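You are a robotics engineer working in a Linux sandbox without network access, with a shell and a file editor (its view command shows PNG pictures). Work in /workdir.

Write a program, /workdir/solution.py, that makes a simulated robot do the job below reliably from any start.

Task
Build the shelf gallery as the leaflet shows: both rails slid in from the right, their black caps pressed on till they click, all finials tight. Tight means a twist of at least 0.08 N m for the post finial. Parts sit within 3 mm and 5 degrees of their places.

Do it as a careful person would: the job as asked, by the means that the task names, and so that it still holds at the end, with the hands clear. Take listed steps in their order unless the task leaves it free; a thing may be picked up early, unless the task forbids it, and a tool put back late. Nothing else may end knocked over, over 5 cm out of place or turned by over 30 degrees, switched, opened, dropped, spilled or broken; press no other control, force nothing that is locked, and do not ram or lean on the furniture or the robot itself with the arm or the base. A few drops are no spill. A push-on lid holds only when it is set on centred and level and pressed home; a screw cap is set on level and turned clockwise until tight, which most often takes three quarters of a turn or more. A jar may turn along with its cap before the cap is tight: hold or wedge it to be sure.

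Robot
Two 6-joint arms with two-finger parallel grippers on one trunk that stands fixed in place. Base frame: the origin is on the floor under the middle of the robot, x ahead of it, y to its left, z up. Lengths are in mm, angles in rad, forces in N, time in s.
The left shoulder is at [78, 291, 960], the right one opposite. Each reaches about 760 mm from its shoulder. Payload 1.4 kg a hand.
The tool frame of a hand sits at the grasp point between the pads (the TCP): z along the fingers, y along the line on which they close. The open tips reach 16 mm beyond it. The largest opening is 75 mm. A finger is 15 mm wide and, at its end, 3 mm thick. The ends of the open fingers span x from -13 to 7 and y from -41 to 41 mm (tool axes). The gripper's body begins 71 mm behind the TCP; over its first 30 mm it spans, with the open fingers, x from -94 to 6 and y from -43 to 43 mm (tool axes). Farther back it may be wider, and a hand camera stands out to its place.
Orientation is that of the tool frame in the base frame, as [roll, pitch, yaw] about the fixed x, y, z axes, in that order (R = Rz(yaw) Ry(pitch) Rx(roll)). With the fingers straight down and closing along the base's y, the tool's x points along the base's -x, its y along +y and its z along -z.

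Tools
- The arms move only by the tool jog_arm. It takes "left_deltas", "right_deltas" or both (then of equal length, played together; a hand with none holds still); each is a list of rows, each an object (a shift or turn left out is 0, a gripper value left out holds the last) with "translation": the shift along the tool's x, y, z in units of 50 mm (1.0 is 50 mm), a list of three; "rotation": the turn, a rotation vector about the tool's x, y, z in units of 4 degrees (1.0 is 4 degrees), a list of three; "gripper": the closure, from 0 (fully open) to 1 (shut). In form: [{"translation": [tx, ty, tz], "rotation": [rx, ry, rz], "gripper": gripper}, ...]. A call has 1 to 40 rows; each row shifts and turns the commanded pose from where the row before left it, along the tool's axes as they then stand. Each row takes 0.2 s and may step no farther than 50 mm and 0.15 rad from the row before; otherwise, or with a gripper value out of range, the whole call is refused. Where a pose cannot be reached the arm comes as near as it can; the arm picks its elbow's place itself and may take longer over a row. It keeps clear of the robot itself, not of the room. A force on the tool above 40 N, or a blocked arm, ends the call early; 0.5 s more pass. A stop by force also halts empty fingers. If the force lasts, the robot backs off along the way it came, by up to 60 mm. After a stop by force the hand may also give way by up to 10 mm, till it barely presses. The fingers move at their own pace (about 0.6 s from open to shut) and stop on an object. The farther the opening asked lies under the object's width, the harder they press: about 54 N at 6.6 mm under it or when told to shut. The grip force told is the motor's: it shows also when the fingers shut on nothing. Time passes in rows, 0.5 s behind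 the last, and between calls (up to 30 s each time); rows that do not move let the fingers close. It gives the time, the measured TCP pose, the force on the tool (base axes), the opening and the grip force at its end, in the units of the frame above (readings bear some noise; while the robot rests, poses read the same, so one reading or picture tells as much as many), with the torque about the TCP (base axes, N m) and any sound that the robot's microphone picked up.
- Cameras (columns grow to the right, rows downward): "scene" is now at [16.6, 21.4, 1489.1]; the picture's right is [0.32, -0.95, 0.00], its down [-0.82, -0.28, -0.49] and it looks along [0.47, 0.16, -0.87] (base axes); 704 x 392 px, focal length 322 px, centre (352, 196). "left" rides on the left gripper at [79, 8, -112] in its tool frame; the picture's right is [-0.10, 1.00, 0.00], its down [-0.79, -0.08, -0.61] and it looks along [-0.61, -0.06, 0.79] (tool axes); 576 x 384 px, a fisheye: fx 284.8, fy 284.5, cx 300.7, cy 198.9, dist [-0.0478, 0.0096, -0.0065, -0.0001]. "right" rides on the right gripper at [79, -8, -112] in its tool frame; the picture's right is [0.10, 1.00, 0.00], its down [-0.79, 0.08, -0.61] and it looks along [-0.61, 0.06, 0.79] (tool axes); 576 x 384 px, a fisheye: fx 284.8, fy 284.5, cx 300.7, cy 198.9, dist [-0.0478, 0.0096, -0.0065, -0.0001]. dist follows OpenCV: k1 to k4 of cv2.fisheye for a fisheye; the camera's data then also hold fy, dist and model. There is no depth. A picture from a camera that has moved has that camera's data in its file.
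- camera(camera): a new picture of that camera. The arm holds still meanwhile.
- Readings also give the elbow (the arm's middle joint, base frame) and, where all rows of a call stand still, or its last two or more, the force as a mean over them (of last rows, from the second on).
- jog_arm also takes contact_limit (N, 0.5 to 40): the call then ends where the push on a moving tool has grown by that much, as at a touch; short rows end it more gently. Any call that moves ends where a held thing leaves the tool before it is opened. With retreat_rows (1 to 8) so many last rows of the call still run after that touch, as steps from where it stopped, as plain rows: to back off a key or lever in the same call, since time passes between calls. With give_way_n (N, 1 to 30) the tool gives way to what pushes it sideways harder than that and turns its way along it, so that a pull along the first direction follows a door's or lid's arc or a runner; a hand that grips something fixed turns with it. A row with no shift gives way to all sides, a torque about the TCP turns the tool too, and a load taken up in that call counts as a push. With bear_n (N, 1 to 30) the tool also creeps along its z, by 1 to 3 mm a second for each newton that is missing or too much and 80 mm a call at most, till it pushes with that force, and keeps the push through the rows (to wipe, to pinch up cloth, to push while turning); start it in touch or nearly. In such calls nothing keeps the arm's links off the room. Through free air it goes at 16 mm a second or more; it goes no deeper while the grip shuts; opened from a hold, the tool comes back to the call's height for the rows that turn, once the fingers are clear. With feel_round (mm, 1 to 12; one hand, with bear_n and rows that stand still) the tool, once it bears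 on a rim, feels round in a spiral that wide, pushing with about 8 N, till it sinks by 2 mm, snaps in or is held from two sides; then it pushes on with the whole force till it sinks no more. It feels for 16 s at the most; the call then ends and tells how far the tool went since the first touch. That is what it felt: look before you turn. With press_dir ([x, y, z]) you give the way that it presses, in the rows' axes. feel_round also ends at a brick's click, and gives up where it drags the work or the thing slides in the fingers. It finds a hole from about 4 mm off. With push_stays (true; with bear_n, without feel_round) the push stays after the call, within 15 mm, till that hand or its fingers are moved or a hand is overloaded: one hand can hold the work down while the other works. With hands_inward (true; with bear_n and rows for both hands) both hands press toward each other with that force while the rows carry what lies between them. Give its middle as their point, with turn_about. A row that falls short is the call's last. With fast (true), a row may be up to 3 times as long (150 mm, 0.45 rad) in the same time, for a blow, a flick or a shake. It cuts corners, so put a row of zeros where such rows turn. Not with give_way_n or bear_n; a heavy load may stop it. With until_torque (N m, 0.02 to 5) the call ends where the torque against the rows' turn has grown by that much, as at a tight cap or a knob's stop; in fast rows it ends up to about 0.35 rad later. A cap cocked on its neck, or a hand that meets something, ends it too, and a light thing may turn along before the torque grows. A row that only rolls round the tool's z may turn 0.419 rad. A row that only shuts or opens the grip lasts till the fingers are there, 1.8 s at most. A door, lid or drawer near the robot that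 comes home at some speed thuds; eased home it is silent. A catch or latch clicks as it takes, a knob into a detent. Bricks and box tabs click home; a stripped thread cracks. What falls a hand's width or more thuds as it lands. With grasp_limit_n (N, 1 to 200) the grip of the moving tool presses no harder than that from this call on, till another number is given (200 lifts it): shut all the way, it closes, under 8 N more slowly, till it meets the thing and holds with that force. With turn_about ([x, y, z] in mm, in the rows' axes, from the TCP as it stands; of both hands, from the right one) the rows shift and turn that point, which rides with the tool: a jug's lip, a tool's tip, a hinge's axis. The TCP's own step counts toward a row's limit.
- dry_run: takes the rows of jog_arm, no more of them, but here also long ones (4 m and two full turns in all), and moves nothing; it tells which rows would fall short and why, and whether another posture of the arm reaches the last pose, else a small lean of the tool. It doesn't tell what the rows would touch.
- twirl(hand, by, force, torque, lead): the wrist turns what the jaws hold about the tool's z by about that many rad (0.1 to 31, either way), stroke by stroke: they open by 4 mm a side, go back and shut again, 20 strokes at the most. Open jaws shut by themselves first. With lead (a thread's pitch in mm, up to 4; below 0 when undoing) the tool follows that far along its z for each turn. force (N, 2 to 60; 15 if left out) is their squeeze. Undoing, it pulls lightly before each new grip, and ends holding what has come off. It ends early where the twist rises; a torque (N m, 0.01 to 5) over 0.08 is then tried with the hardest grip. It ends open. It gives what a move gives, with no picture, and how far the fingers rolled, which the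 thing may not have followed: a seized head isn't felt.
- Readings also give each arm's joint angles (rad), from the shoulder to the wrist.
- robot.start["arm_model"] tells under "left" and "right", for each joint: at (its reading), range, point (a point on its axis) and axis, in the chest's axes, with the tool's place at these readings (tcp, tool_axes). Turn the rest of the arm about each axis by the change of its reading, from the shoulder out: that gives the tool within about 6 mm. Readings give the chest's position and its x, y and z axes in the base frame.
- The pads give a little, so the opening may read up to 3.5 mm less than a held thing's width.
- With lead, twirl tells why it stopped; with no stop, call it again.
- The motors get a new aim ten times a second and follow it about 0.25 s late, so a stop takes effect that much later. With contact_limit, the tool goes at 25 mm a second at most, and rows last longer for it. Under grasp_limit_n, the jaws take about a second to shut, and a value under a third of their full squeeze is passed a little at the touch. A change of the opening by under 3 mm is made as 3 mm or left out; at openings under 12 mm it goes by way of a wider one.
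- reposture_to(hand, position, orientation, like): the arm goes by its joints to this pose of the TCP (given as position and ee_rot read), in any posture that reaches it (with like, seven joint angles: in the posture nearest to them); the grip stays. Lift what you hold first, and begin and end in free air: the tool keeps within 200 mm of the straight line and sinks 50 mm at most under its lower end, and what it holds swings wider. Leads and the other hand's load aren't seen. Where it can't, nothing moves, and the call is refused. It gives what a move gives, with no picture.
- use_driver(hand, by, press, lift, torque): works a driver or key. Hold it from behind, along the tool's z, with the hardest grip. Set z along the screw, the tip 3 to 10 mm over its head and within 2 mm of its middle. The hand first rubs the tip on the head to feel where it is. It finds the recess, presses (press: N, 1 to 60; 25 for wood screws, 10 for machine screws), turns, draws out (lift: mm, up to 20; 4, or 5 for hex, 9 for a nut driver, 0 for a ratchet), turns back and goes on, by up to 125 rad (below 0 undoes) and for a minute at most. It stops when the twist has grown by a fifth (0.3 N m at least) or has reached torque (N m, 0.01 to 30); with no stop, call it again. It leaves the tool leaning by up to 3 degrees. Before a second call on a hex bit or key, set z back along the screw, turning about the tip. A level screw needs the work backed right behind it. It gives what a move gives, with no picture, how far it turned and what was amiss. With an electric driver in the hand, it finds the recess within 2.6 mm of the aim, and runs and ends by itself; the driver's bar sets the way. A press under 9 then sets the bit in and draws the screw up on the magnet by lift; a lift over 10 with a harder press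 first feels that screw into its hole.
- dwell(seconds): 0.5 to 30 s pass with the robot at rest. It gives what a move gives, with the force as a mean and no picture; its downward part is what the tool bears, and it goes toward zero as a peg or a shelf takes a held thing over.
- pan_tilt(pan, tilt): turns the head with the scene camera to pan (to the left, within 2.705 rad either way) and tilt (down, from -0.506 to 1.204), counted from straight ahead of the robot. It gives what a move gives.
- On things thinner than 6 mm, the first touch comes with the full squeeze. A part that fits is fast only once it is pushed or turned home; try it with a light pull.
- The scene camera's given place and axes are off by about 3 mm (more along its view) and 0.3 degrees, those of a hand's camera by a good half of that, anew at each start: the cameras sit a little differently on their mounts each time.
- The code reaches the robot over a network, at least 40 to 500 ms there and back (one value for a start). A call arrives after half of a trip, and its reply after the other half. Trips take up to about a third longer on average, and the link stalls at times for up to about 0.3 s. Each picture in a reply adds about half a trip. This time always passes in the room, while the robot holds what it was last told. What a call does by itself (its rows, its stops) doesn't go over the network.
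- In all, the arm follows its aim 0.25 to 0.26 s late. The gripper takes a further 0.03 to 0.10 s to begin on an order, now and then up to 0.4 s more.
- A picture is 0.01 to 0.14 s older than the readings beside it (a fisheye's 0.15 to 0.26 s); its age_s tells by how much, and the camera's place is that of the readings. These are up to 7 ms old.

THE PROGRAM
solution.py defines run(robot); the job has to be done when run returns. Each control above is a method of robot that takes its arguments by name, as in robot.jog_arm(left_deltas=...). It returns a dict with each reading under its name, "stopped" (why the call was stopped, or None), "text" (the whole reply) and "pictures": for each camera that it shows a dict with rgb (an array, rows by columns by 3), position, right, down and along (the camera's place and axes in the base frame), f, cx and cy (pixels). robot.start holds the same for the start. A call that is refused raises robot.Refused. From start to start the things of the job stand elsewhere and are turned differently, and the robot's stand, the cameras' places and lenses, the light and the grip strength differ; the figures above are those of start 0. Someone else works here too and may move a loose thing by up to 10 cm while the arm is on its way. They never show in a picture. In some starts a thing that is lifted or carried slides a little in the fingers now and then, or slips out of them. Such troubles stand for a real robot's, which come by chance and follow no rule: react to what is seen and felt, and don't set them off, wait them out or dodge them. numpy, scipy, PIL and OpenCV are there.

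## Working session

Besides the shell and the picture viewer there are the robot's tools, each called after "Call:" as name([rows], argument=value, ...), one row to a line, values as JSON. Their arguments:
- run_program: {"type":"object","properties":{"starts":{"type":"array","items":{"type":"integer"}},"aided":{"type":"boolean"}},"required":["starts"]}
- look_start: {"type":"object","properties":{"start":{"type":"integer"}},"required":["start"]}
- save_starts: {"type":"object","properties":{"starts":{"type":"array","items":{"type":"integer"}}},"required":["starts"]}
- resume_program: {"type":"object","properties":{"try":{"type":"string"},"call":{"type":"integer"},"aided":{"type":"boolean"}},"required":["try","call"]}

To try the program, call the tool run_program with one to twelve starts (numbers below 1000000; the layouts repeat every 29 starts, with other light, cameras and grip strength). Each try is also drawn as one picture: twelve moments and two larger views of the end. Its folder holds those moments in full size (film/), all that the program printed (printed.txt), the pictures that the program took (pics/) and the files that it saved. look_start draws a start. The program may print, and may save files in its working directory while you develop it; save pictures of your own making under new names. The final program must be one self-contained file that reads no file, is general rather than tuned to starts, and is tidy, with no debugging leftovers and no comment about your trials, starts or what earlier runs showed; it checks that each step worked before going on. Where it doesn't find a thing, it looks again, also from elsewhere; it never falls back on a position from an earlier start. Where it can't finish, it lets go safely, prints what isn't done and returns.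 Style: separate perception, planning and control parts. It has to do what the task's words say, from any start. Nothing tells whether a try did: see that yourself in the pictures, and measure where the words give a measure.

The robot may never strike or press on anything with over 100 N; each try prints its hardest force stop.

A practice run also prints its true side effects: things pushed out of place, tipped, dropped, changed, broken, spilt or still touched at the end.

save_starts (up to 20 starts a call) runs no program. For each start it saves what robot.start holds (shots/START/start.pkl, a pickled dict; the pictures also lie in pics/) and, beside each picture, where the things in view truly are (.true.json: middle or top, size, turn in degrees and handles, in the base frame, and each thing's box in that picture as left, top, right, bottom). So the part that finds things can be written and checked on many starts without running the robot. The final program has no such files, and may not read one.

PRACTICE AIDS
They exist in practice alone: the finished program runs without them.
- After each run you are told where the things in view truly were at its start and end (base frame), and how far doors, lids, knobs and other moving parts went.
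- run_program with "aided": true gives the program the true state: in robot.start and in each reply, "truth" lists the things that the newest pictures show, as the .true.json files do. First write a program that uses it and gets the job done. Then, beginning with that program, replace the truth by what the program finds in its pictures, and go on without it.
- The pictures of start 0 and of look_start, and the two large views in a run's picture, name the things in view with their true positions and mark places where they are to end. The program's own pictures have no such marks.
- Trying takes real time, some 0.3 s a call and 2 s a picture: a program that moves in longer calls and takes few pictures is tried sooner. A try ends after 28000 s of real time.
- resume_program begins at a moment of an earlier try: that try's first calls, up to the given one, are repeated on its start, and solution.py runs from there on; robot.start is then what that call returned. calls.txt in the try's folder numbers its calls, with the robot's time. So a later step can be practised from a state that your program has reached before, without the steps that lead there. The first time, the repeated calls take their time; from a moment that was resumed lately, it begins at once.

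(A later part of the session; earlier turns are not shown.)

```bash
cd /workdir && wc -l src/* x/* && ls runs | tail -30
```

```text
     1 src/ORDER
   163 src/arm.py
   122 src/bench.py
   142 src/calib.py
    36 src/cam.py
   207 src/edges.py
   163 src/fitting.py
   177 src/grasp.py
   116 src/handle.py
   180 src/kin.py
    83 src/parts.py
   221 src/room.py
   305 src/scene.py
   144 src/solid.py
    42 x/e1.py
    21 x/e2.py
    48 x/e3.py
    12 x/e4.py
    10 x/e5.py
    24 x/e6.py
    26 x/e7.py
    30 x/e8.py
    21 x/survey.py
    72 x/util.py
  2366 total
007_start2
007_start8
008_start1
009_start0
009_start13
009_start16
009_start17
009_start20
009_start22
009_start23
009_start25
009_start26
009_start28
009_start3
009_start7
010_start27
011_start27
011_start8
012_start27
012_start8
013_start27
014_start27
015_start27
016_start27
017_start27
018_start27
019_start27
020_start27
021_start27
022_start27
```

```bash
cd /workdir && cat src/kin.py src/parts.py src/arm.py
```

```text
import itertools
import math
import numpy as np
import cv2
from scipy.ndimage import minimum_filter1d
from scipy.sparse.csgraph import dijkstra
from scipy.spatial import ConvexHull

# ----------------------------------------------------------------------------
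# Geometry helpers
# ----------------------------------------------------------------------------
UP = np.array([0.0, 0.0, 1.0])


def vec(*values):
    return np.array(values, float)


def unit(v):
    v = np.asarray(v, float)
    return v / max(np.linalg.norm(v), 1e-12)


def rot_x(a):
    c, s = math.cos(a), math.sin(a)
    return np.array([[1, 0, 0], [0, c, -s], [0, s, c]])


def rot_y(a):
    c, s = math.cos(a), math.sin(a)
    return np.array([[c, 0, s], [0, 1, 0], [-s, 0, c]])


def rot_z(a):
    c, s = math.cos(a), math.sin(a)
    return np.array([[c, -s, 0], [s, c, 0], [0, 0, 1]])


def rot_exp(v):
    return cv2.Rodrigues(np.asarray(v, float).reshape(3, 1))[0]


def rot_log(R):
    w = vec(R[2, 1] - R[1, 2], R[0, 2] - R[2, 0], R[1, 0] - R[0, 1]) / 2
    s, c = np.linalg.norm(w), (np.trace(R) - 1) / 2
    if s < 1e-6:
        return w if c > 0 else cv2.Rodrigues(np.ascontiguousarray(R))[0].ravel()
    return w / s * math.atan2(s, c)


def pose(R=None, p=None):
    T = np.eye(4)
    if R is not None:
        T[:3, :3] = R
    if p is not None:
        T[:3, 3] = p
    return T


def inverse(T):
    return pose(T[:3, :3].T, -T[:3, :3].T @ T[:3, 3])


def apply(T, points):
    return np.asarray(points, float) @ T[:3, :3].T + T[:3, 3]


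def shifted(T, shift):
    return pose(T[:3, :3], T[:3, 3] + shift)


def blend(A, B, t):
    R = A[:3, :3] @ rot_exp(t * rot_log(A[:3, :3].T @ B[:3, :3]))
    return pose(R, (1 - t) * A[:3, 3] + t * B[:3, 3])


def twist(x):
    """Pose for a shift x[:3] and a rotation vector x[3:6]."""
    return pose(rot_exp(x[3:6]), x[:3])


def untwist(T):
    return np.concatenate([T[:3, 3], rot_log(T[:3, :3])])


def pose_gap(A, B):
    """Distance (mm) and angle (rad) between two poses."""
    return np.linalg.norm(A[:3, 3] - B[:3, 3]), np.linalg.norm(rot_log(A[:3, :3].T @ B[:3, :3]))


def wrap(a, period=2 * math.pi):
    return (a + period / 2) % period - period / 2


def heading(a):
    return vec(math.cos(a), math.sin(a), 0)


def tool_axes(z, y):
    """Orientation with the fingers along z, closing as nearly as possible along y."""
    z = unit(z)
    y = unit(y - z * np.dot(y, z))
    return np.column_stack([np.cross(y, z), y, z])


def tool_down(yaw=0.0, lean=0.0):
    """Fingers down, camera on the side opposite to `yaw`; `lean` swings the tips towards `yaw`."""
    return rot_z(yaw) @ rot_y(-lean) @ np.diag([-1.0, 1.0, -1.0])


# ----------------------------------------------------------------------------
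# Arm kinematics (both arms in the right arm's sign convention)
# ----------------------------------------------------------------------------
ARM_BASE = {"left": vec(60, 300, 960), "right": vec(60, -300, 960)}
SHOULDER_OUT, UPPER_ARM, WRIST_DROP = 20.0, 264.0, 74.0
FOREARM = vec(245, 0, 60)
TCP_FROM_WRIST = vec(44, 0, 166.3)
JOINT_LOW = vec(-2.5, -1.536, 0.035, -1.536, -1.536, -2.059)
JOINT_HIGH = vec(2.5, 2.059, 3.054, 1.536, 1.536, 2.059)
STRETCHED_ELBOW = 0.35
JOINT_STIFFNESS = vec(80, 80, 80, 10, 10, 10)


def arm_chain(side, q):
    """Tool pose, a point on each joint's axis, and the axes."""
    R1 = rot_z(q[0])
    shoulder = ARM_BASE[side] + R1[:, 0] * SHOULDER_OUT
    elbow = shoulder + R1 @ rot_y(q[1]) @ vec(0, 0, UPPER_ARM)
    wrist = elbow + R1 @ rot_y(q[1] + q[2] - math.pi / 2) @ FOREARM
    R4 = R1 @ rot_y(q[1] + q[2] + q[3] - math.pi)
    centre = wrist - R4[:, 2] * WRIST_DROP
    R = R4 @ rot_x(-q[4]) @ rot_z(-q[5]) @ np.diag([-1.0, 1.0, -1.0])
    points = np.array([ARM_BASE[side], shoulder, elbow, wrist, centre, centre])
    axes = np.array([UP, R1[:, 1], R1[:, 1], R1[:, 1], -R4[:, 0], R[:, 2]])
    return pose(R, centre + R @ TCP_FROM_WRIST), points, axes


def forward(side, q):
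    return arm_chain(side, q)[0]


def jacobian(side, q):
    T, points, axes = arm_chain(side, q)
    return np.vstack([np.cross(axes, T[:3, 3] - points).T, axes.T])


def solve_joints(side, T):
    """Elbow-up joint angles for tool poses (..., 4, 4); NaN where one lies beyond the arm's length."""
    R = T[..., :3, :3]
    centre = T[..., :3, 3] - R @ TCP_FROM_WRIST - ARM_BASE[side]
    q0 = np.arctan2(centre[..., 1], centre[..., 0])
    c, s = np.cos(q0)[..., None], np.sin(q0)[..., None]
    ahead, across = c * R[..., 0, :] + s * R[..., 1, :], c * R[..., 1, :] - s * R[..., 0, :]
    pitch = np.arctan2(-ahead[..., 2], -R[..., 2, 2])
    q4 = -np.arcsin(np.clip(across[..., 2], -1, 1))
    q5 = np.arctan2(across[..., 0], across[..., 1])
    r = np.hypot(centre[..., 0], centre[..., 1]) + WRIST_DROP * np.sin(pitch) - SHOULDER_OUT
    h = centre[..., 2] + WRIST_DROP * np.cos(pitch)
    fore = math.hypot(FOREARM[0], FOREARM[2])
    cos_bend = (r * r + h * h - UPPER_ARM ** 2 - fore ** 2) / (2 * UPPER_ARM * fore)
    bend = np.arccos(np.where(np.abs(cos_bend) <= 1, cos_bend, np.nan))
    q1 = np.arctan2(r, h) - np.arctan2(fore * np.sin(bend), UPPER_ARM + fore * cos_bend)
    q2 = bend + math.atan2(FOREARM[2], FOREARM[0])
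    return np.stack([q0, q1, q2, wrap(pitch + math.pi - q1 - q2), q4, q5], -1)


def joint_margin(q):
    """How far (rad) joint angles lie inside their ranges and off the stretched elbow; -1 for NaN."""
    margin = np.minimum(np.minimum(q - JOINT_LOW, JOINT_HIGH - q).min(-1), (q[..., 2] - STRETCHED_ELBOW) / 2)
    return np.nan_to_num(margin, nan=-1.0)


def gravity_load(side, q):
    """Torque (N m) that the arm's own weight puts on each joint."""
    T, points, axes = arm_chain(side, q)
    centres = np.array([(points[1] + points[2]) / 2, (points[2] + points[3]) / 2, 0.3 * points[3] + 0.7 * points[4],
                        apply(T, vec(-44, 0, -150)), apply(T, vec(-30, 0, -80))])
    weights = vec(1.3, 0.9, 0.4, 0.4, 0.7) * 9.81e-3
    levers = np.array([weights[max(j - 1, 0):] @ (centres[max(j - 1, 0):] - points[j]) for j in range(6)])
    return levers[:, 0] * axes[:, 1] - levers[:, 1] * axes[:, 0]


# ----------------------------------------------------------------------------
# Perception: the kit's parts and the gripper, in their own frames (mm)
# ----------------------------------------------------------------------------
TABLE_Z = 730.0
BOARD_TOP = 24.0
SOCKETS = np.array([(x, -45.0, BOARD_TOP) for x in (-160.0, -80.0, 0.0, 80.0, 160.0)])
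TENON, POST_WIDTH, POST_TOP, STUD_TOP = 17.0, 16.0, 87.2, 95.2
POST_HOLES = (38.2, 70.5)
RAIL_LENGTH, RAIL_HEAD = 363.0, 7.5
CAP_LENGTH, CAP_DEPTH = 24.0, 14.5


def socket_mark(centre, side=12.3):
    return centre + vec((-1, -1, 0), (1, -1, 0), (1, 1, 0), (-1, 1, 0)) * side / 2, UP, DARK_MARK


def hole_mark(sign, height):
    return ring(6.4, 0, 16)[:, [2, 0, 1]] + vec(sign * POST_WIDTH / 2, 0, height), vec(sign, 0, 0), ANY_MARK


def slab(material, length, width, height, marks=()):
    return Shape(material, [box((-length / 2, length / 2), (-width / 2, width / 2), (0, height))], marks)


# The board's x runs towards the leaflet's right. Posts and finials have z from their foot up, with a post's
# holes along x; a rail has z from its head to its tip, a cap from its mouth to its closed end.
BOARD_SHAPE = slab("board", 400, 140, BOARD_TOP, [socket_mark(s) for s in SOCKETS])
POST_SHAPE = Shape("brass", [square_bar(11.4, 0, TENON), square_bar(23.5, TENON, 20.5),
                             square_bar(POST_WIDTH, 20.5, POST_TOP), turned((2.6, POST_TOP), (2.6, STUD_TOP), count=12)],
                   [hole_mark(s, h) for s in (1, -1) for h in POST_HOLES])
FINIAL_SHAPE = Shape("brass", [turned((10.2, 0), (10.2, 13.2)), ball(9.2, 22.6)], [(ring(4.1, 0, 12), -UP, ANY_MARK)])
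RAIL_SHAPE = Shape("brass", [turned((7.8, 0), (7.8, RAIL_HEAD)),
                             turned((3.9, RAIL_HEAD), (3.9, RAIL_LENGTH - 4), (2, RAIL_LENGTH), count=16)])
CAP_SHAPE = Shape("black", [turned((7.6, 0), (7.6, 19.5), (4.7, CAP_LENGTH))])
HOLDER_SHAPE = slab("wood", 130, 110, 24)
CAP_REST_SHAPE = slab("wood", 90, 40, 9.5)
RAIL_REST_SHAPE = Shape("wood", [box((-110, 110), (-45, 45), (0, 6))] +
                        [box((94 * s, 106 * s), (-42, 42), (6, 17)) for s in (1, -1)])


def finger_shape(sign):
    def level(z, front, back, thickness):
        return [(x, y * sign, z) for x in (front, back) for y in (0, thickness)]
    tip, knee, heel = level(14.5, 6.5, -4.4, 3), level(-11, 6.6, -24.4, 7.2), level(-50, 6.8, -44, 23.1)
    return Shape("black", [Solid(tip + knee), Solid(knee + heel)])


FINGERS = {s: finger_shape(s) for s in (1, -1)}
FINGER_ROOTS = {s: Shape("black", [box((-60, 8), (0, 25 * s), (-66, -48))]) for s in (1, -1)}
SLIDES = {s: Shape("black", [box((-60, 8), (-36 * s, 25 * s), (-70, -62))]) for s in (1, -1)}
PALM = Shape("black", [box((-85, -18), (-50, 50), (-125, -68))])
CAMERA_MOUNT = {side: pose(rot_z(s * 0.0975) @ vec((0, -0.7907, -0.6122), (1, 0, 0), (0, -0.6122, 0.7907)),
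                           vec(79.0, s * 7.7, -113.1)) for side, s in (("left", 1), ("right", -1))}


def finger_bodies(gap):
    """The fingers as (shape, pose in tool axes) at an opening."""
    return [(FINGERS[s], pose(p=vec(0, s * gap / 2, 0))) for s in (1, -1)]


def hand_bodies(side, gap):
    """What its own camera sees of the gripper behind the fingers."""
    at = {s: pose(p=vec(0, s * gap / 2, 0)) for s in (1, -1)}
    near = 1 if side == "left" else -1
    return [(FINGER_ROOTS[1], at[1]), (FINGER_ROOTS[-1], at[-1]), (SLIDES[near], at[near]), (PALM, np.eye(4))]


def silhouette(lens, bodies, grow=0):
    """Mask of the (shape, pose in camera axes) bodies, widened by `grow` pixels."""
    mask = np.zeros((lens.height, lens.width), np.uint8)
    for shape, T in bodies:
        for solid in shape.solids:
            for piece in solid.slices:
                piece = apply(T, piece)
                piece = piece[piece[:, 2] > 5]
                if len(piece) > 2:
                    uv = np.clip(lens.project(piece), -2000, 2000)
                    cv2.fillConvexPoly(mask, cv2.convexHull(np.round(uv * 16).astype(np.int32)), 1, shift=4)
    if grow:
        mask = cv2.dilate(mask, cv2.getStructuringElement(cv2.MORPH_ELLIPSE, (2 * grow + 1, 2 * grow + 1)))
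    return mask


# ----------------------------------------------------------------------------
# Control: one soft arm, moved by rows and corrected from its readings
# ----------------------------------------------------------------------------
class Setback(Exception):
    """A step did not go as planned; the job looks again and retries."""


class Push:
    """A true tool pose, with a force (N) that the tool is to exert at a point there, and a torque (N m)."""

    def __init__(self, tool, force=(0, 0, 0), point=None, torque=(0, 0, 0)):
        lever = np.zeros(3) if point is None else (point - tool[:3, 3]) / 1000
        self.tool, self.wrench = tool, np.concatenate([force, np.cross(lever, force) + torque])

    def times(self, factor):
        return Push(self.tool, factor * self.wrench[:3], torque=factor * self.wrench[3:])


class Arm:
    """`pose` and `q` are as the calibrated model gives them; `read` and `aim` are as the motors count."""

    OPEN = 75.0
    ROW_SHIFT, ROW_TURN, MAX_ROWS = 32.0, 0.11, 40
    FLEX = vec(0.3, 0.17, 0.14, 0.07, 0.07, 0.1)

    def __init__(self, robot, side):
        self.robot, self.side, self.model = robot, side, ArmModel(side)
        self.aim, self.bias = None, np.zeros(6)
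        self.table_tint, self.held = None, None
        self.note(robot.start)

    def note(self, reply):
        side, self.reply = self.side, reply
        roll, pitch, yaw = reply[side + "_ee_rot"]
        self.gap = reply[side + "_finger_gap"]
        self.force = vec(*reply.get(side + "_mean force", reply[side + "_wrist_force"]))
        self.locate(pose(rot_z(yaw) @ rot_y(pitch) @ rot_x(roll), reply[side + "_position"]))

    def locate(self, read):
        """The links flex by a share of what the motors give way."""
        angles, s = self.reply[self.side + "_joint angles"], 1.0 if self.side == "right" else -1.0
        coarse = vec(s * angles[0], angles[1], angles[3], angles[4], s * (angles[5] - math.pi / 2), s * angles[6])
        q = solve_joints(self.side, read)
        q = q if np.abs(q - coarse).max() < 0.02 else coarse
        self.read, self.aim = read, read if self.aim is None else self.aim
        self.q = q + self.FLEX * np.nan_to_num(q - solve_joints(self.side, self.aim))
        self.pose = self.model.tool(self.q)

    def joints_for(self, T):
        q = self.model.joints(T)
        if joint_margin(q) < -0.02:
            raise Setback("a pose lies out of reach")
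        return q

    def aim_for(self, q, wrench=np.zeros(6)):
        """The pose to command so that the arm stays at a posture while it exerts a wrench."""
        J = jacobian(self.side, q + self.model.offsets)
        torques = J[:3].T @ wrench[:3] / 1000 + J[3:].T @ wrench[3:]
        low = np.maximum(JOINT_LOW + 0.005, vec(-9, -9, STRETCHED_ELBOW - 0.06, -9, -9, -9))
        aim = q + self.bias + torques * (1 + self.FLEX) / JOINT_STIFFNESS
        return forward(self.side, np.clip(aim, low, JOINT_HIGH - 0.005))

    def look(self, occluders=()):
        raw = self.robot.camera(camera=self.side)["pictures"][self.side]
        axes = np.column_stack([raw["right"], raw["down"], raw["along"]])
        self.locate(pose(rot_exp(rot_log(axes)), raw["position"]) @ inverse(CAMERA_MOUNT[self.side]))
        view = View(raw, self.model, self.q, self.gap, self.table_tint, occluders)
        if view.picture.table_share > 0.15:
            self.table_tint = view.picture.tint
        return view

    def bodies(self):
        """The hand as (shape, pose) pairs."""
        return [(shape, self.pose @ T) for shape, T in finger_bodies(self.gap) + [(HAND_SHAPE, np.eye(4))]]

    def rows_along(self, path, pace=1.0):
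        """Rows that lead the aim along a path of poses, starting and ending gently."""
        lengths = vec(*[max(d / self.ROW_SHIFT, a / self.ROW_TURN) for d, a in map(pose_gap, path, path[1:])]) / pace
        marks = np.concatenate([[0], np.cumsum(lengths)])
        count = math.ceil(marks[-1] + min(marks[-1], 1.5) + 1e-6)
        steps = np.minimum(np.minimum(np.arange(count), np.arange(count)[::-1]) * 0.4 + 0.4, 1)
        poses = [path[0]]
        for mark in np.cumsum(steps) / steps.sum() * marks[-1]:
            k = min(np.searchsorted(marks, mark, "right") - 1, len(lengths) - 1)
            poses.append(blend(path[k], path[k + 1], (mark - marks[k]) / lengths[k] if lengths[k] > 1e-9 else 1))
        return [row_between(A, B) for A, B in zip(poses, poses[1:])]

    def jog(self, rows, **options):
        """Plays rows; a stop is a setback."""
        for k in range(0, len(rows), self.MAX_ROWS):
            part = rows[k:k + self.MAX_ROWS]
            reply = self.robot.jog_arm(**{self.side + "_deltas": part}, **options)
            self.follow(part, reply)
            if reply["stopped"]:
                raise Setback(reply["stopped"])

    def follow(self, rows, reply):
        """Keeps track of the aim after rows were played. A stop sets it to where the tool is."""
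        for row in rows:
            if "translation" in row:
                self.aim = self.aim @ twist(np.concatenate([50 * vec(*row["translation"]), np.radians(row["rotation"]) * 4]))
        if reply["stopped"]:
            self.aim, self.bias = None, np.zeros(6)
        self.note(reply)

    def glide(self, aims, pace=1.0, gap=None):
        rows = self.rows_along([self.aim] + aims, pace) + [{}]
        if gap is not None:
            rows[0]["gripper"] = 1 - gap / self.OPEN
        self.jog(rows)

    def swing(self, postures, pace=1.0, gap=None):
        """Moves through postures that lie close together, each reached at its own pace."""
        self.bias = np.zeros(6)
        self.glide([self.aim_for(q) for q in postures], pace, gap)

    def move(self, T, pace=0.5, gap=None):
        """Moves in a straight line to a true pose."""
        self.glide([self.aim_for(self.joints_for(T))], pace, gap)

    def settle(self, T, tolerance=0.8, tries=6, pace=0.4):
        """Moves to a true pose and works off what friction leaves, till within `tolerance` mm of it."""
        q = self.joints_for(T)
        for _ in range(tries):
            self.glide([self.aim_for(q)], pace)
            off, turn = pose_gap(self.pose, T)
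            if max(off, 100 * turn) < tolerance:
                break
            self.bias = np.clip(self.bias + 0.7 * (q - self.q), -0.04, 0.04)
        return off

    def press_rows(self, pushes, pace):
        """Rows that lead through the pushes, with a pause at each."""
        aims = [self.aim] + [self.aim_for(self.joints_for(push.tool), push.wrench) for push in pushes]
        return [row for pair in zip(aims, aims[1:]) for row in self.rows_along(pair, pace) + [{}]]

    def press(self, *pushes, pace=0.3):
        self.jog(self.press_rows(pushes, pace))

    def feel(self, push, radius):
        """Keeps up a light push while the tool circles across its direction in a spiral, and back to the middle."""
        across = tool_axes(push.wrench[:3], vec(1, 2, 3))
        turns = np.linspace(0, 3, 31)
        offsets = [across @ heading(2 * math.pi * t) * radius * min(0.3 + t / 2.5, 1) for t in turns] + [np.zeros(3)]
        aims = [self.aim] + [self.aim_for(self.joints_for(shifted(push.tool, o)), push.wrench) for o in offsets]
        self.jog([row_between(A, B) for A, B in zip(aims, aims[1:])] + [{}])

    def relax(self):
        """Takes the force off what the tool presses on, and leaves it where it is."""
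        self.glide([self.aim_for(self.q)], 0.6)

    def grip(self, force=200.0):
        self.jog([{"gripper": 1.0}], grasp_limit_n=force)

    def open(self, gap):
        self.jog([{"gripper": 1 - gap / self.OPEN}])


def row_between(A, B):
    step = untwist(inverse(A) @ B)
    return {"translation": (step[:3] / 50).tolist(), "rotation": (step[3:] / math.radians(4)).tolist()}
```

```bash
cd /workdir && cat src/bench.py src/handle.py
```

```text
# ----------------------------------------------------------------------------
# Control: both arms at the table, looking and travelling
# ----------------------------------------------------------------------------
def stand(x, y, z, yaw, lean):
    return pose(tool_down(math.radians(yaw), math.radians(lean)), vec(x, y, z))


PARKING = {"left": stand(260, 470, 990, 35, 5), "right": stand(260, -470, 990, -35, 5)}
LOOKOUTS = {"left": [stand(*p) for p in ((330, 200, 930, -15, 25), (300, 80, 900, -10, 0), (450, 130, 890, -50, 20),
                                         (540, 250, 900, -60, 40), (590, 400, 900, 0, 45), (480, 360, 890, 50, 15),
                                         (420, 570, 900, 20, 30), (290, 480, 900, 45, 0), (270, 320, 900, -5, 0))],
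            "right": [stand(*p) for p in ((350, -80, 930, 25, 25), (300, -110, 900, 10, 0), (440, 0, 890, 60, 30),
                                          (540, -130, 900, 60, 40), (590, -230, 900, 0, 45), (470, -150, 890, -35, 15),
                                          (430, -360, 900, 70, 30), (380, -330, 900, 5, 15))]}


class Bench:
    """The arms, and what is known of the things on the table."""

    def __init__(self, robot):
        self.robot = robot
        self.arms = {side: Arm(robot, side) for side in ARM_BASE}
        self.things, self.board, self.area, self.clutter = [], None, None, None

    def other(self, arm):
        return self.arms["left" if arm.side == "right" else "right"]

    @staticmethod
    def sweep(arm, T):
        """Moves between poses that are high over the table."""
        arm.swing(joint_steps([arm.q, arm.joints_for(T)], 0.05)[1:])

    def survey(self):
        """Looks over the table with both hand cameras, calibrates the arms on the board and finds the kit."""
        views = []
        for arm in self.arms.values():
            self.sweep(self.other(arm), PARKING[self.other(arm).side])
            own = []
            for T in LOOKOUTS[arm.side]:
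                self.sweep(arm, T)
                own.append(arm.look())
            fit_mount(arm.model, own[:4])
            arm.model.calibrated = True
            views += own
        for view in views:
            view.update()
        board = calibrate_on_board(views, board_guesses(views))
        if board is None:
            raise Setback("the board is not to be seen")
        for arm in self.arms.values():
            arm.locate(arm.read)
        self.board = Thing(BOARD, board, BOARD.stances[0])
        self.things, self.area = [self.board], table_area(views)
        for kind in (HOLDER, RAIL_REST, CAP_REST, RAIL, POST, FINIAL, CAP):
            self.things += find(views, self.things, kind, kind.count, self.area)
        self.clutter = Clutter(views, self.things, self.area)

    def room(self, arm, without=(), alone=False):
        things = [t for t in self.things if t not in without and t is not arm.held]
        return Room(arm.model, things, self.clutter, None if alone else self.other(arm))

    def try_travel(self, arm, T, gap=None):
        """Brings the tool to T if there is a clear route; an empty hand changes its opening to `gap` on the way."""
        goal, widest, room = arm.joints_for(T), max(arm.gap, gap or 0), self.room(arm)
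        route = plan_route(room, arm.q, goal, widest, arm.held) if room.other_clearance(T[None])[0] > 10 else None
        if route is not None:
            path = joint_steps([arm.q] + route, 0.03)
            clear = minimum_filter1d(room.clearance(path, widest, arm.held), 5)
            arm.swing(path[1:], np.clip(clear / 70, 0.2, 1.0 if arm.held is None else 0.7)[1:], gap)
        return route is not None

    def travel(self, arm, T, gap=None):
        """Brings the tool to T; an idle arm that is in the way is parked first."""
        other = self.other(arm)
        if not self.try_travel(arm, T, gap):
            if other.held is None and not self.parked(other):
                self.try_travel(other, PARKING[other.side])
            if not self.try_travel(arm, T, gap):
                raise Setback("no clear way for the %s arm" % arm.side)

    def parked(self, arm):
        return pose_gap(arm.pose, PARKING[arm.side])[0] < 50

    def park(self, arm):
        if not self.parked(arm):
            self.travel(arm, PARKING[arm.side])

    def make_way(self, arm, tools):
        """Parks the other arm if it is near any of the tool poses that this one is about to pass."""
        if self.room(arm).other_clearance(np.array(tools)).min() < 20:
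            self.park(self.other(arm))

    def press_both(self, pushes):
        """Takes both arms to their pushes at once."""
        rows = {arm: arm.press_rows([push], 0.4) for arm, push in pushes.items()}
        count = max(map(len, rows.values()))
        rows = {arm: own + [{}] * (count - len(own)) for arm, own in rows.items()}
        reply = self.robot.jog_arm(**{arm.side + "_deltas": own for arm, own in rows.items()})
        for arm, own in rows.items():
            arm.follow(own, reply)
        if reply["stopped"]:
            raise Setback(reply["stopped"])
        return reply

    def look(self, arm):
        return arm.look(self.other(arm).bodies())

    def watch(self, arm, points, without=(), known=np.zeros((3, 3)), axis=np.zeros(3), enough=1.0):
        """Views of some points, for which the arm finds itself lookouts till their place is known well enough."""
        bodies = [(t.shape, t.pose) for t in self.things if t not in without] + self.other(arm).bodies()
        views = []
        while len(views) < 2 and doubt(known, axis) > enough:
            for T, then in plan_lookouts(self.room(arm), arm.pose, points, bodies, known, axis):
                if doubt(then, axis) < 0.8 * doubt(known, axis) and self.try_travel(arm, T, arm.OPEN):
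                    views.append(self.look(arm))
                    known = then
                    break
            else:
                break
        return views


# ----------------------------------------------------------------------------
# Control: taking, carrying and setting down parts
# ----------------------------------------------------------------------------
class Handler(Bench):
    """Brings parts into the hand that can fit them."""

    def on_table(self, thing, slack=1.0):
        return Freedom(thing, vec(4, 4, 1.2) * slack, (0.6, 0.6, slack * min(8.0, 200 / thing.shape.radius)))

    def in_hand(self, thing):
        flat = thing.kind in (POST, RAIL)
        return Freedom(thing, (2.5, 0.8, 2.5), (0.8, 2.5, 0.8) if flat else (2, 5, 2), thing.parent.pose)

    def board_about(self, point):
        return Freedom(self.board, (3, 3, 2), (0.25, 0.25, 0.4), pose(p=point))

    def take(self, thing, hop):
        arm, gap = self.arms[hop.side], hop.width + FINGER_ROOM
        self.travel(arm, plan_standoff(self.room(arm, alone=True), thing.pose @ hop.grasp, gap), gap)
        survey = Survey([self.look(arm)], [self.on_table(thing)], self.things, (12, 6, 3.5, 2.5))
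        if not survey.confirms(thing, 0.45):
            raise Setback("the %s is not where it was" % thing.kind.name)
        survey.commit()
        T = thing.pose @ hop.grasp
        arm.settle(shifted(T, -min(pose_gap(T, arm.pose)[0], 30) * T[:3, 2]), 2.0, 2)
        for rise in (0, 1.5, 3, 4.5):
            arm.settle(shifted(T, rise * UP), 1.2, 4, pace=0.25)
            arm.grip()
            print('   grip', d6(T, arm.pose), 'gap', arm.gap)
            if arm.gap < hop.width + 1.5:
                break
            arm.open(gap)
        if not hop.width - 4.5 < arm.gap < hop.width + 1.5:
            self.let_go(arm, gap)
            raise Setback("the fingers missed the %s" % thing.kind.name)
        unaligned = untwist(inverse(arm.pose) @ T) * vec(1, 0, 1, 0, 1, 0)
        thing.parent, thing.local, arm.held = arm, twist(unaligned) @ inverse(hop.grasp), thing
        arm.move(shifted(T, 25 * UP), 0.25)

    def let_go(self, arm, gap, on_board=None):
        """Opens the fingers without load on them and draws them back; `on_board` is where that leaves the part."""
        arm.relax()
        thing, arm.held = arm.held, None
        if on_board is not None:
            thing.parent, thing.local = self.board, on_board
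        elif thing is not None:
            thing.attach(None)
        arm.open(gap)
        arm.move(plan_standoff(self.room(arm), arm.pose, gap), 0.25)

    def set_down(self, thing, hop):
        arm = self.arms[hop.side]
        grasps = inverse(thing.local)
        spins = np.array([pose(rot_z(a)) for a in GRASPS[thing.kind].spins])
        targets = hop.target @ spins
        cost = rate_tools(self.room(arm, alone=True), with_approach(targets @ grasps), hop.width + FINGER_ROOM, 0.0)
        if not np.isfinite(cost.min()):
            raise Setback("no way to set the %s down" % thing.kind.name)
        T = targets[cost.argmin()] @ grasps
        self.travel(arm, shifted(T, 25 * UP))
        arm.settle(shifted(T, 5 * UP), 1.5, 3, pace=0.25)
        arm.press(Push(shifted(T, -UP), -1.5 * UP, apply(T @ thing.local, thing.shape.middle)), pace=0.15)
        self.let_go(arm, hop.width + FINGER_ROOM)
        thing.pose, thing.stance = shifted(hop.target, (thing.pose - hop.target)[:3, 3] * vec(1, 1, 0)), hop.stance

    def plan(self, thing, goal_costs):
        """`goal_costs(room)` rates the grasps at the goal for the room's arm."""
        rooms = {side: self.room(arm, [thing], alone=True) for side, arm in self.arms.items()}
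        return plan_hop(rooms, thing, {side: goal_costs(room) for side, room in rooms.items()},
                        lambda: resting_places(thing, self.things, self.clutter, self.area))

    def fetch(self, thing, goal_costs):
        """Passes a part on till an arm holds it in a way that suits the goal; returns that arm."""
        for _ in range(4):
            hop = self.plan(thing, goal_costs)
            if hop is None:
                break
            self.take(thing, hop)
            if hop.target is None:
                return self.arms[hop.side]
            self.set_down(thing, hop)
        raise Setback("no way to bring the %s to its place" % thing.kind.name)

    def best_spin(self, arm, seats, lift):
        """Of like poses for the held part in the board's frame, the one that suits the arm best."""
        tools = self.board.pose @ np.array(seats) @ inverse(arm.held.local)
        stages = with_approach(tools) + [np.array([shifted(T, lift) for T in tools])]
        cost = rate_tools(self.room(arm, alone=True), stages, arm.gap + 10, 0.0)
        if not np.isfinite(cost.min()):
            raise Setback("the %s can't be brought to its place as it is held" % arm.held.kind.name)
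        return seats[cost.argmin()]

    def gauge(self, arm, points, axis=None, enough=1.0):
        """The board's pose as this arm finds it near some points. A part that it holds is measured too,
        with the help of the other hand's camera, for going in along `axis`."""
        held, focus, views = arm.held, points.mean(0), []
        freedoms = [self.board_about(focus)]
        if held is not None:
            eye = (arm.pose @ arm.model.mount)[:3, 3]
            bodies = [(t.shape, t.pose) for t in self.things] + arm.bodies()[:2]
            own = self.look(arm)
            known = insight(eye, focus) * max(share_seen(eye, points, bodies), 0.3) * own.shows(points).mean()
            views = self.watch(self.other(arm), points, [held], known, axis, enough)
            freedoms.append(self.in_hand(held))
        survey = Survey([self.look(arm)] + views, freedoms, self.things, (12, 6, 3.5, 2.5))
        if not survey.confirms(self.board, 0.55):
            raise Setback("the board is not where it was")
        if held is not None:
            if not survey.confirms(held, 0.35):
                raise Setback("the %s is not in the hand as thought" % held.kind.name)
            held.pose = survey.pose_of(held)
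        frame = survey.pose_of(self.board)
        self.board.pose = self.board.pose @ twist(0.4 * untwist(inverse(self.board.pose) @ frame) * vec(1, 1, 0, 0, 0, 1))
        return frame
```

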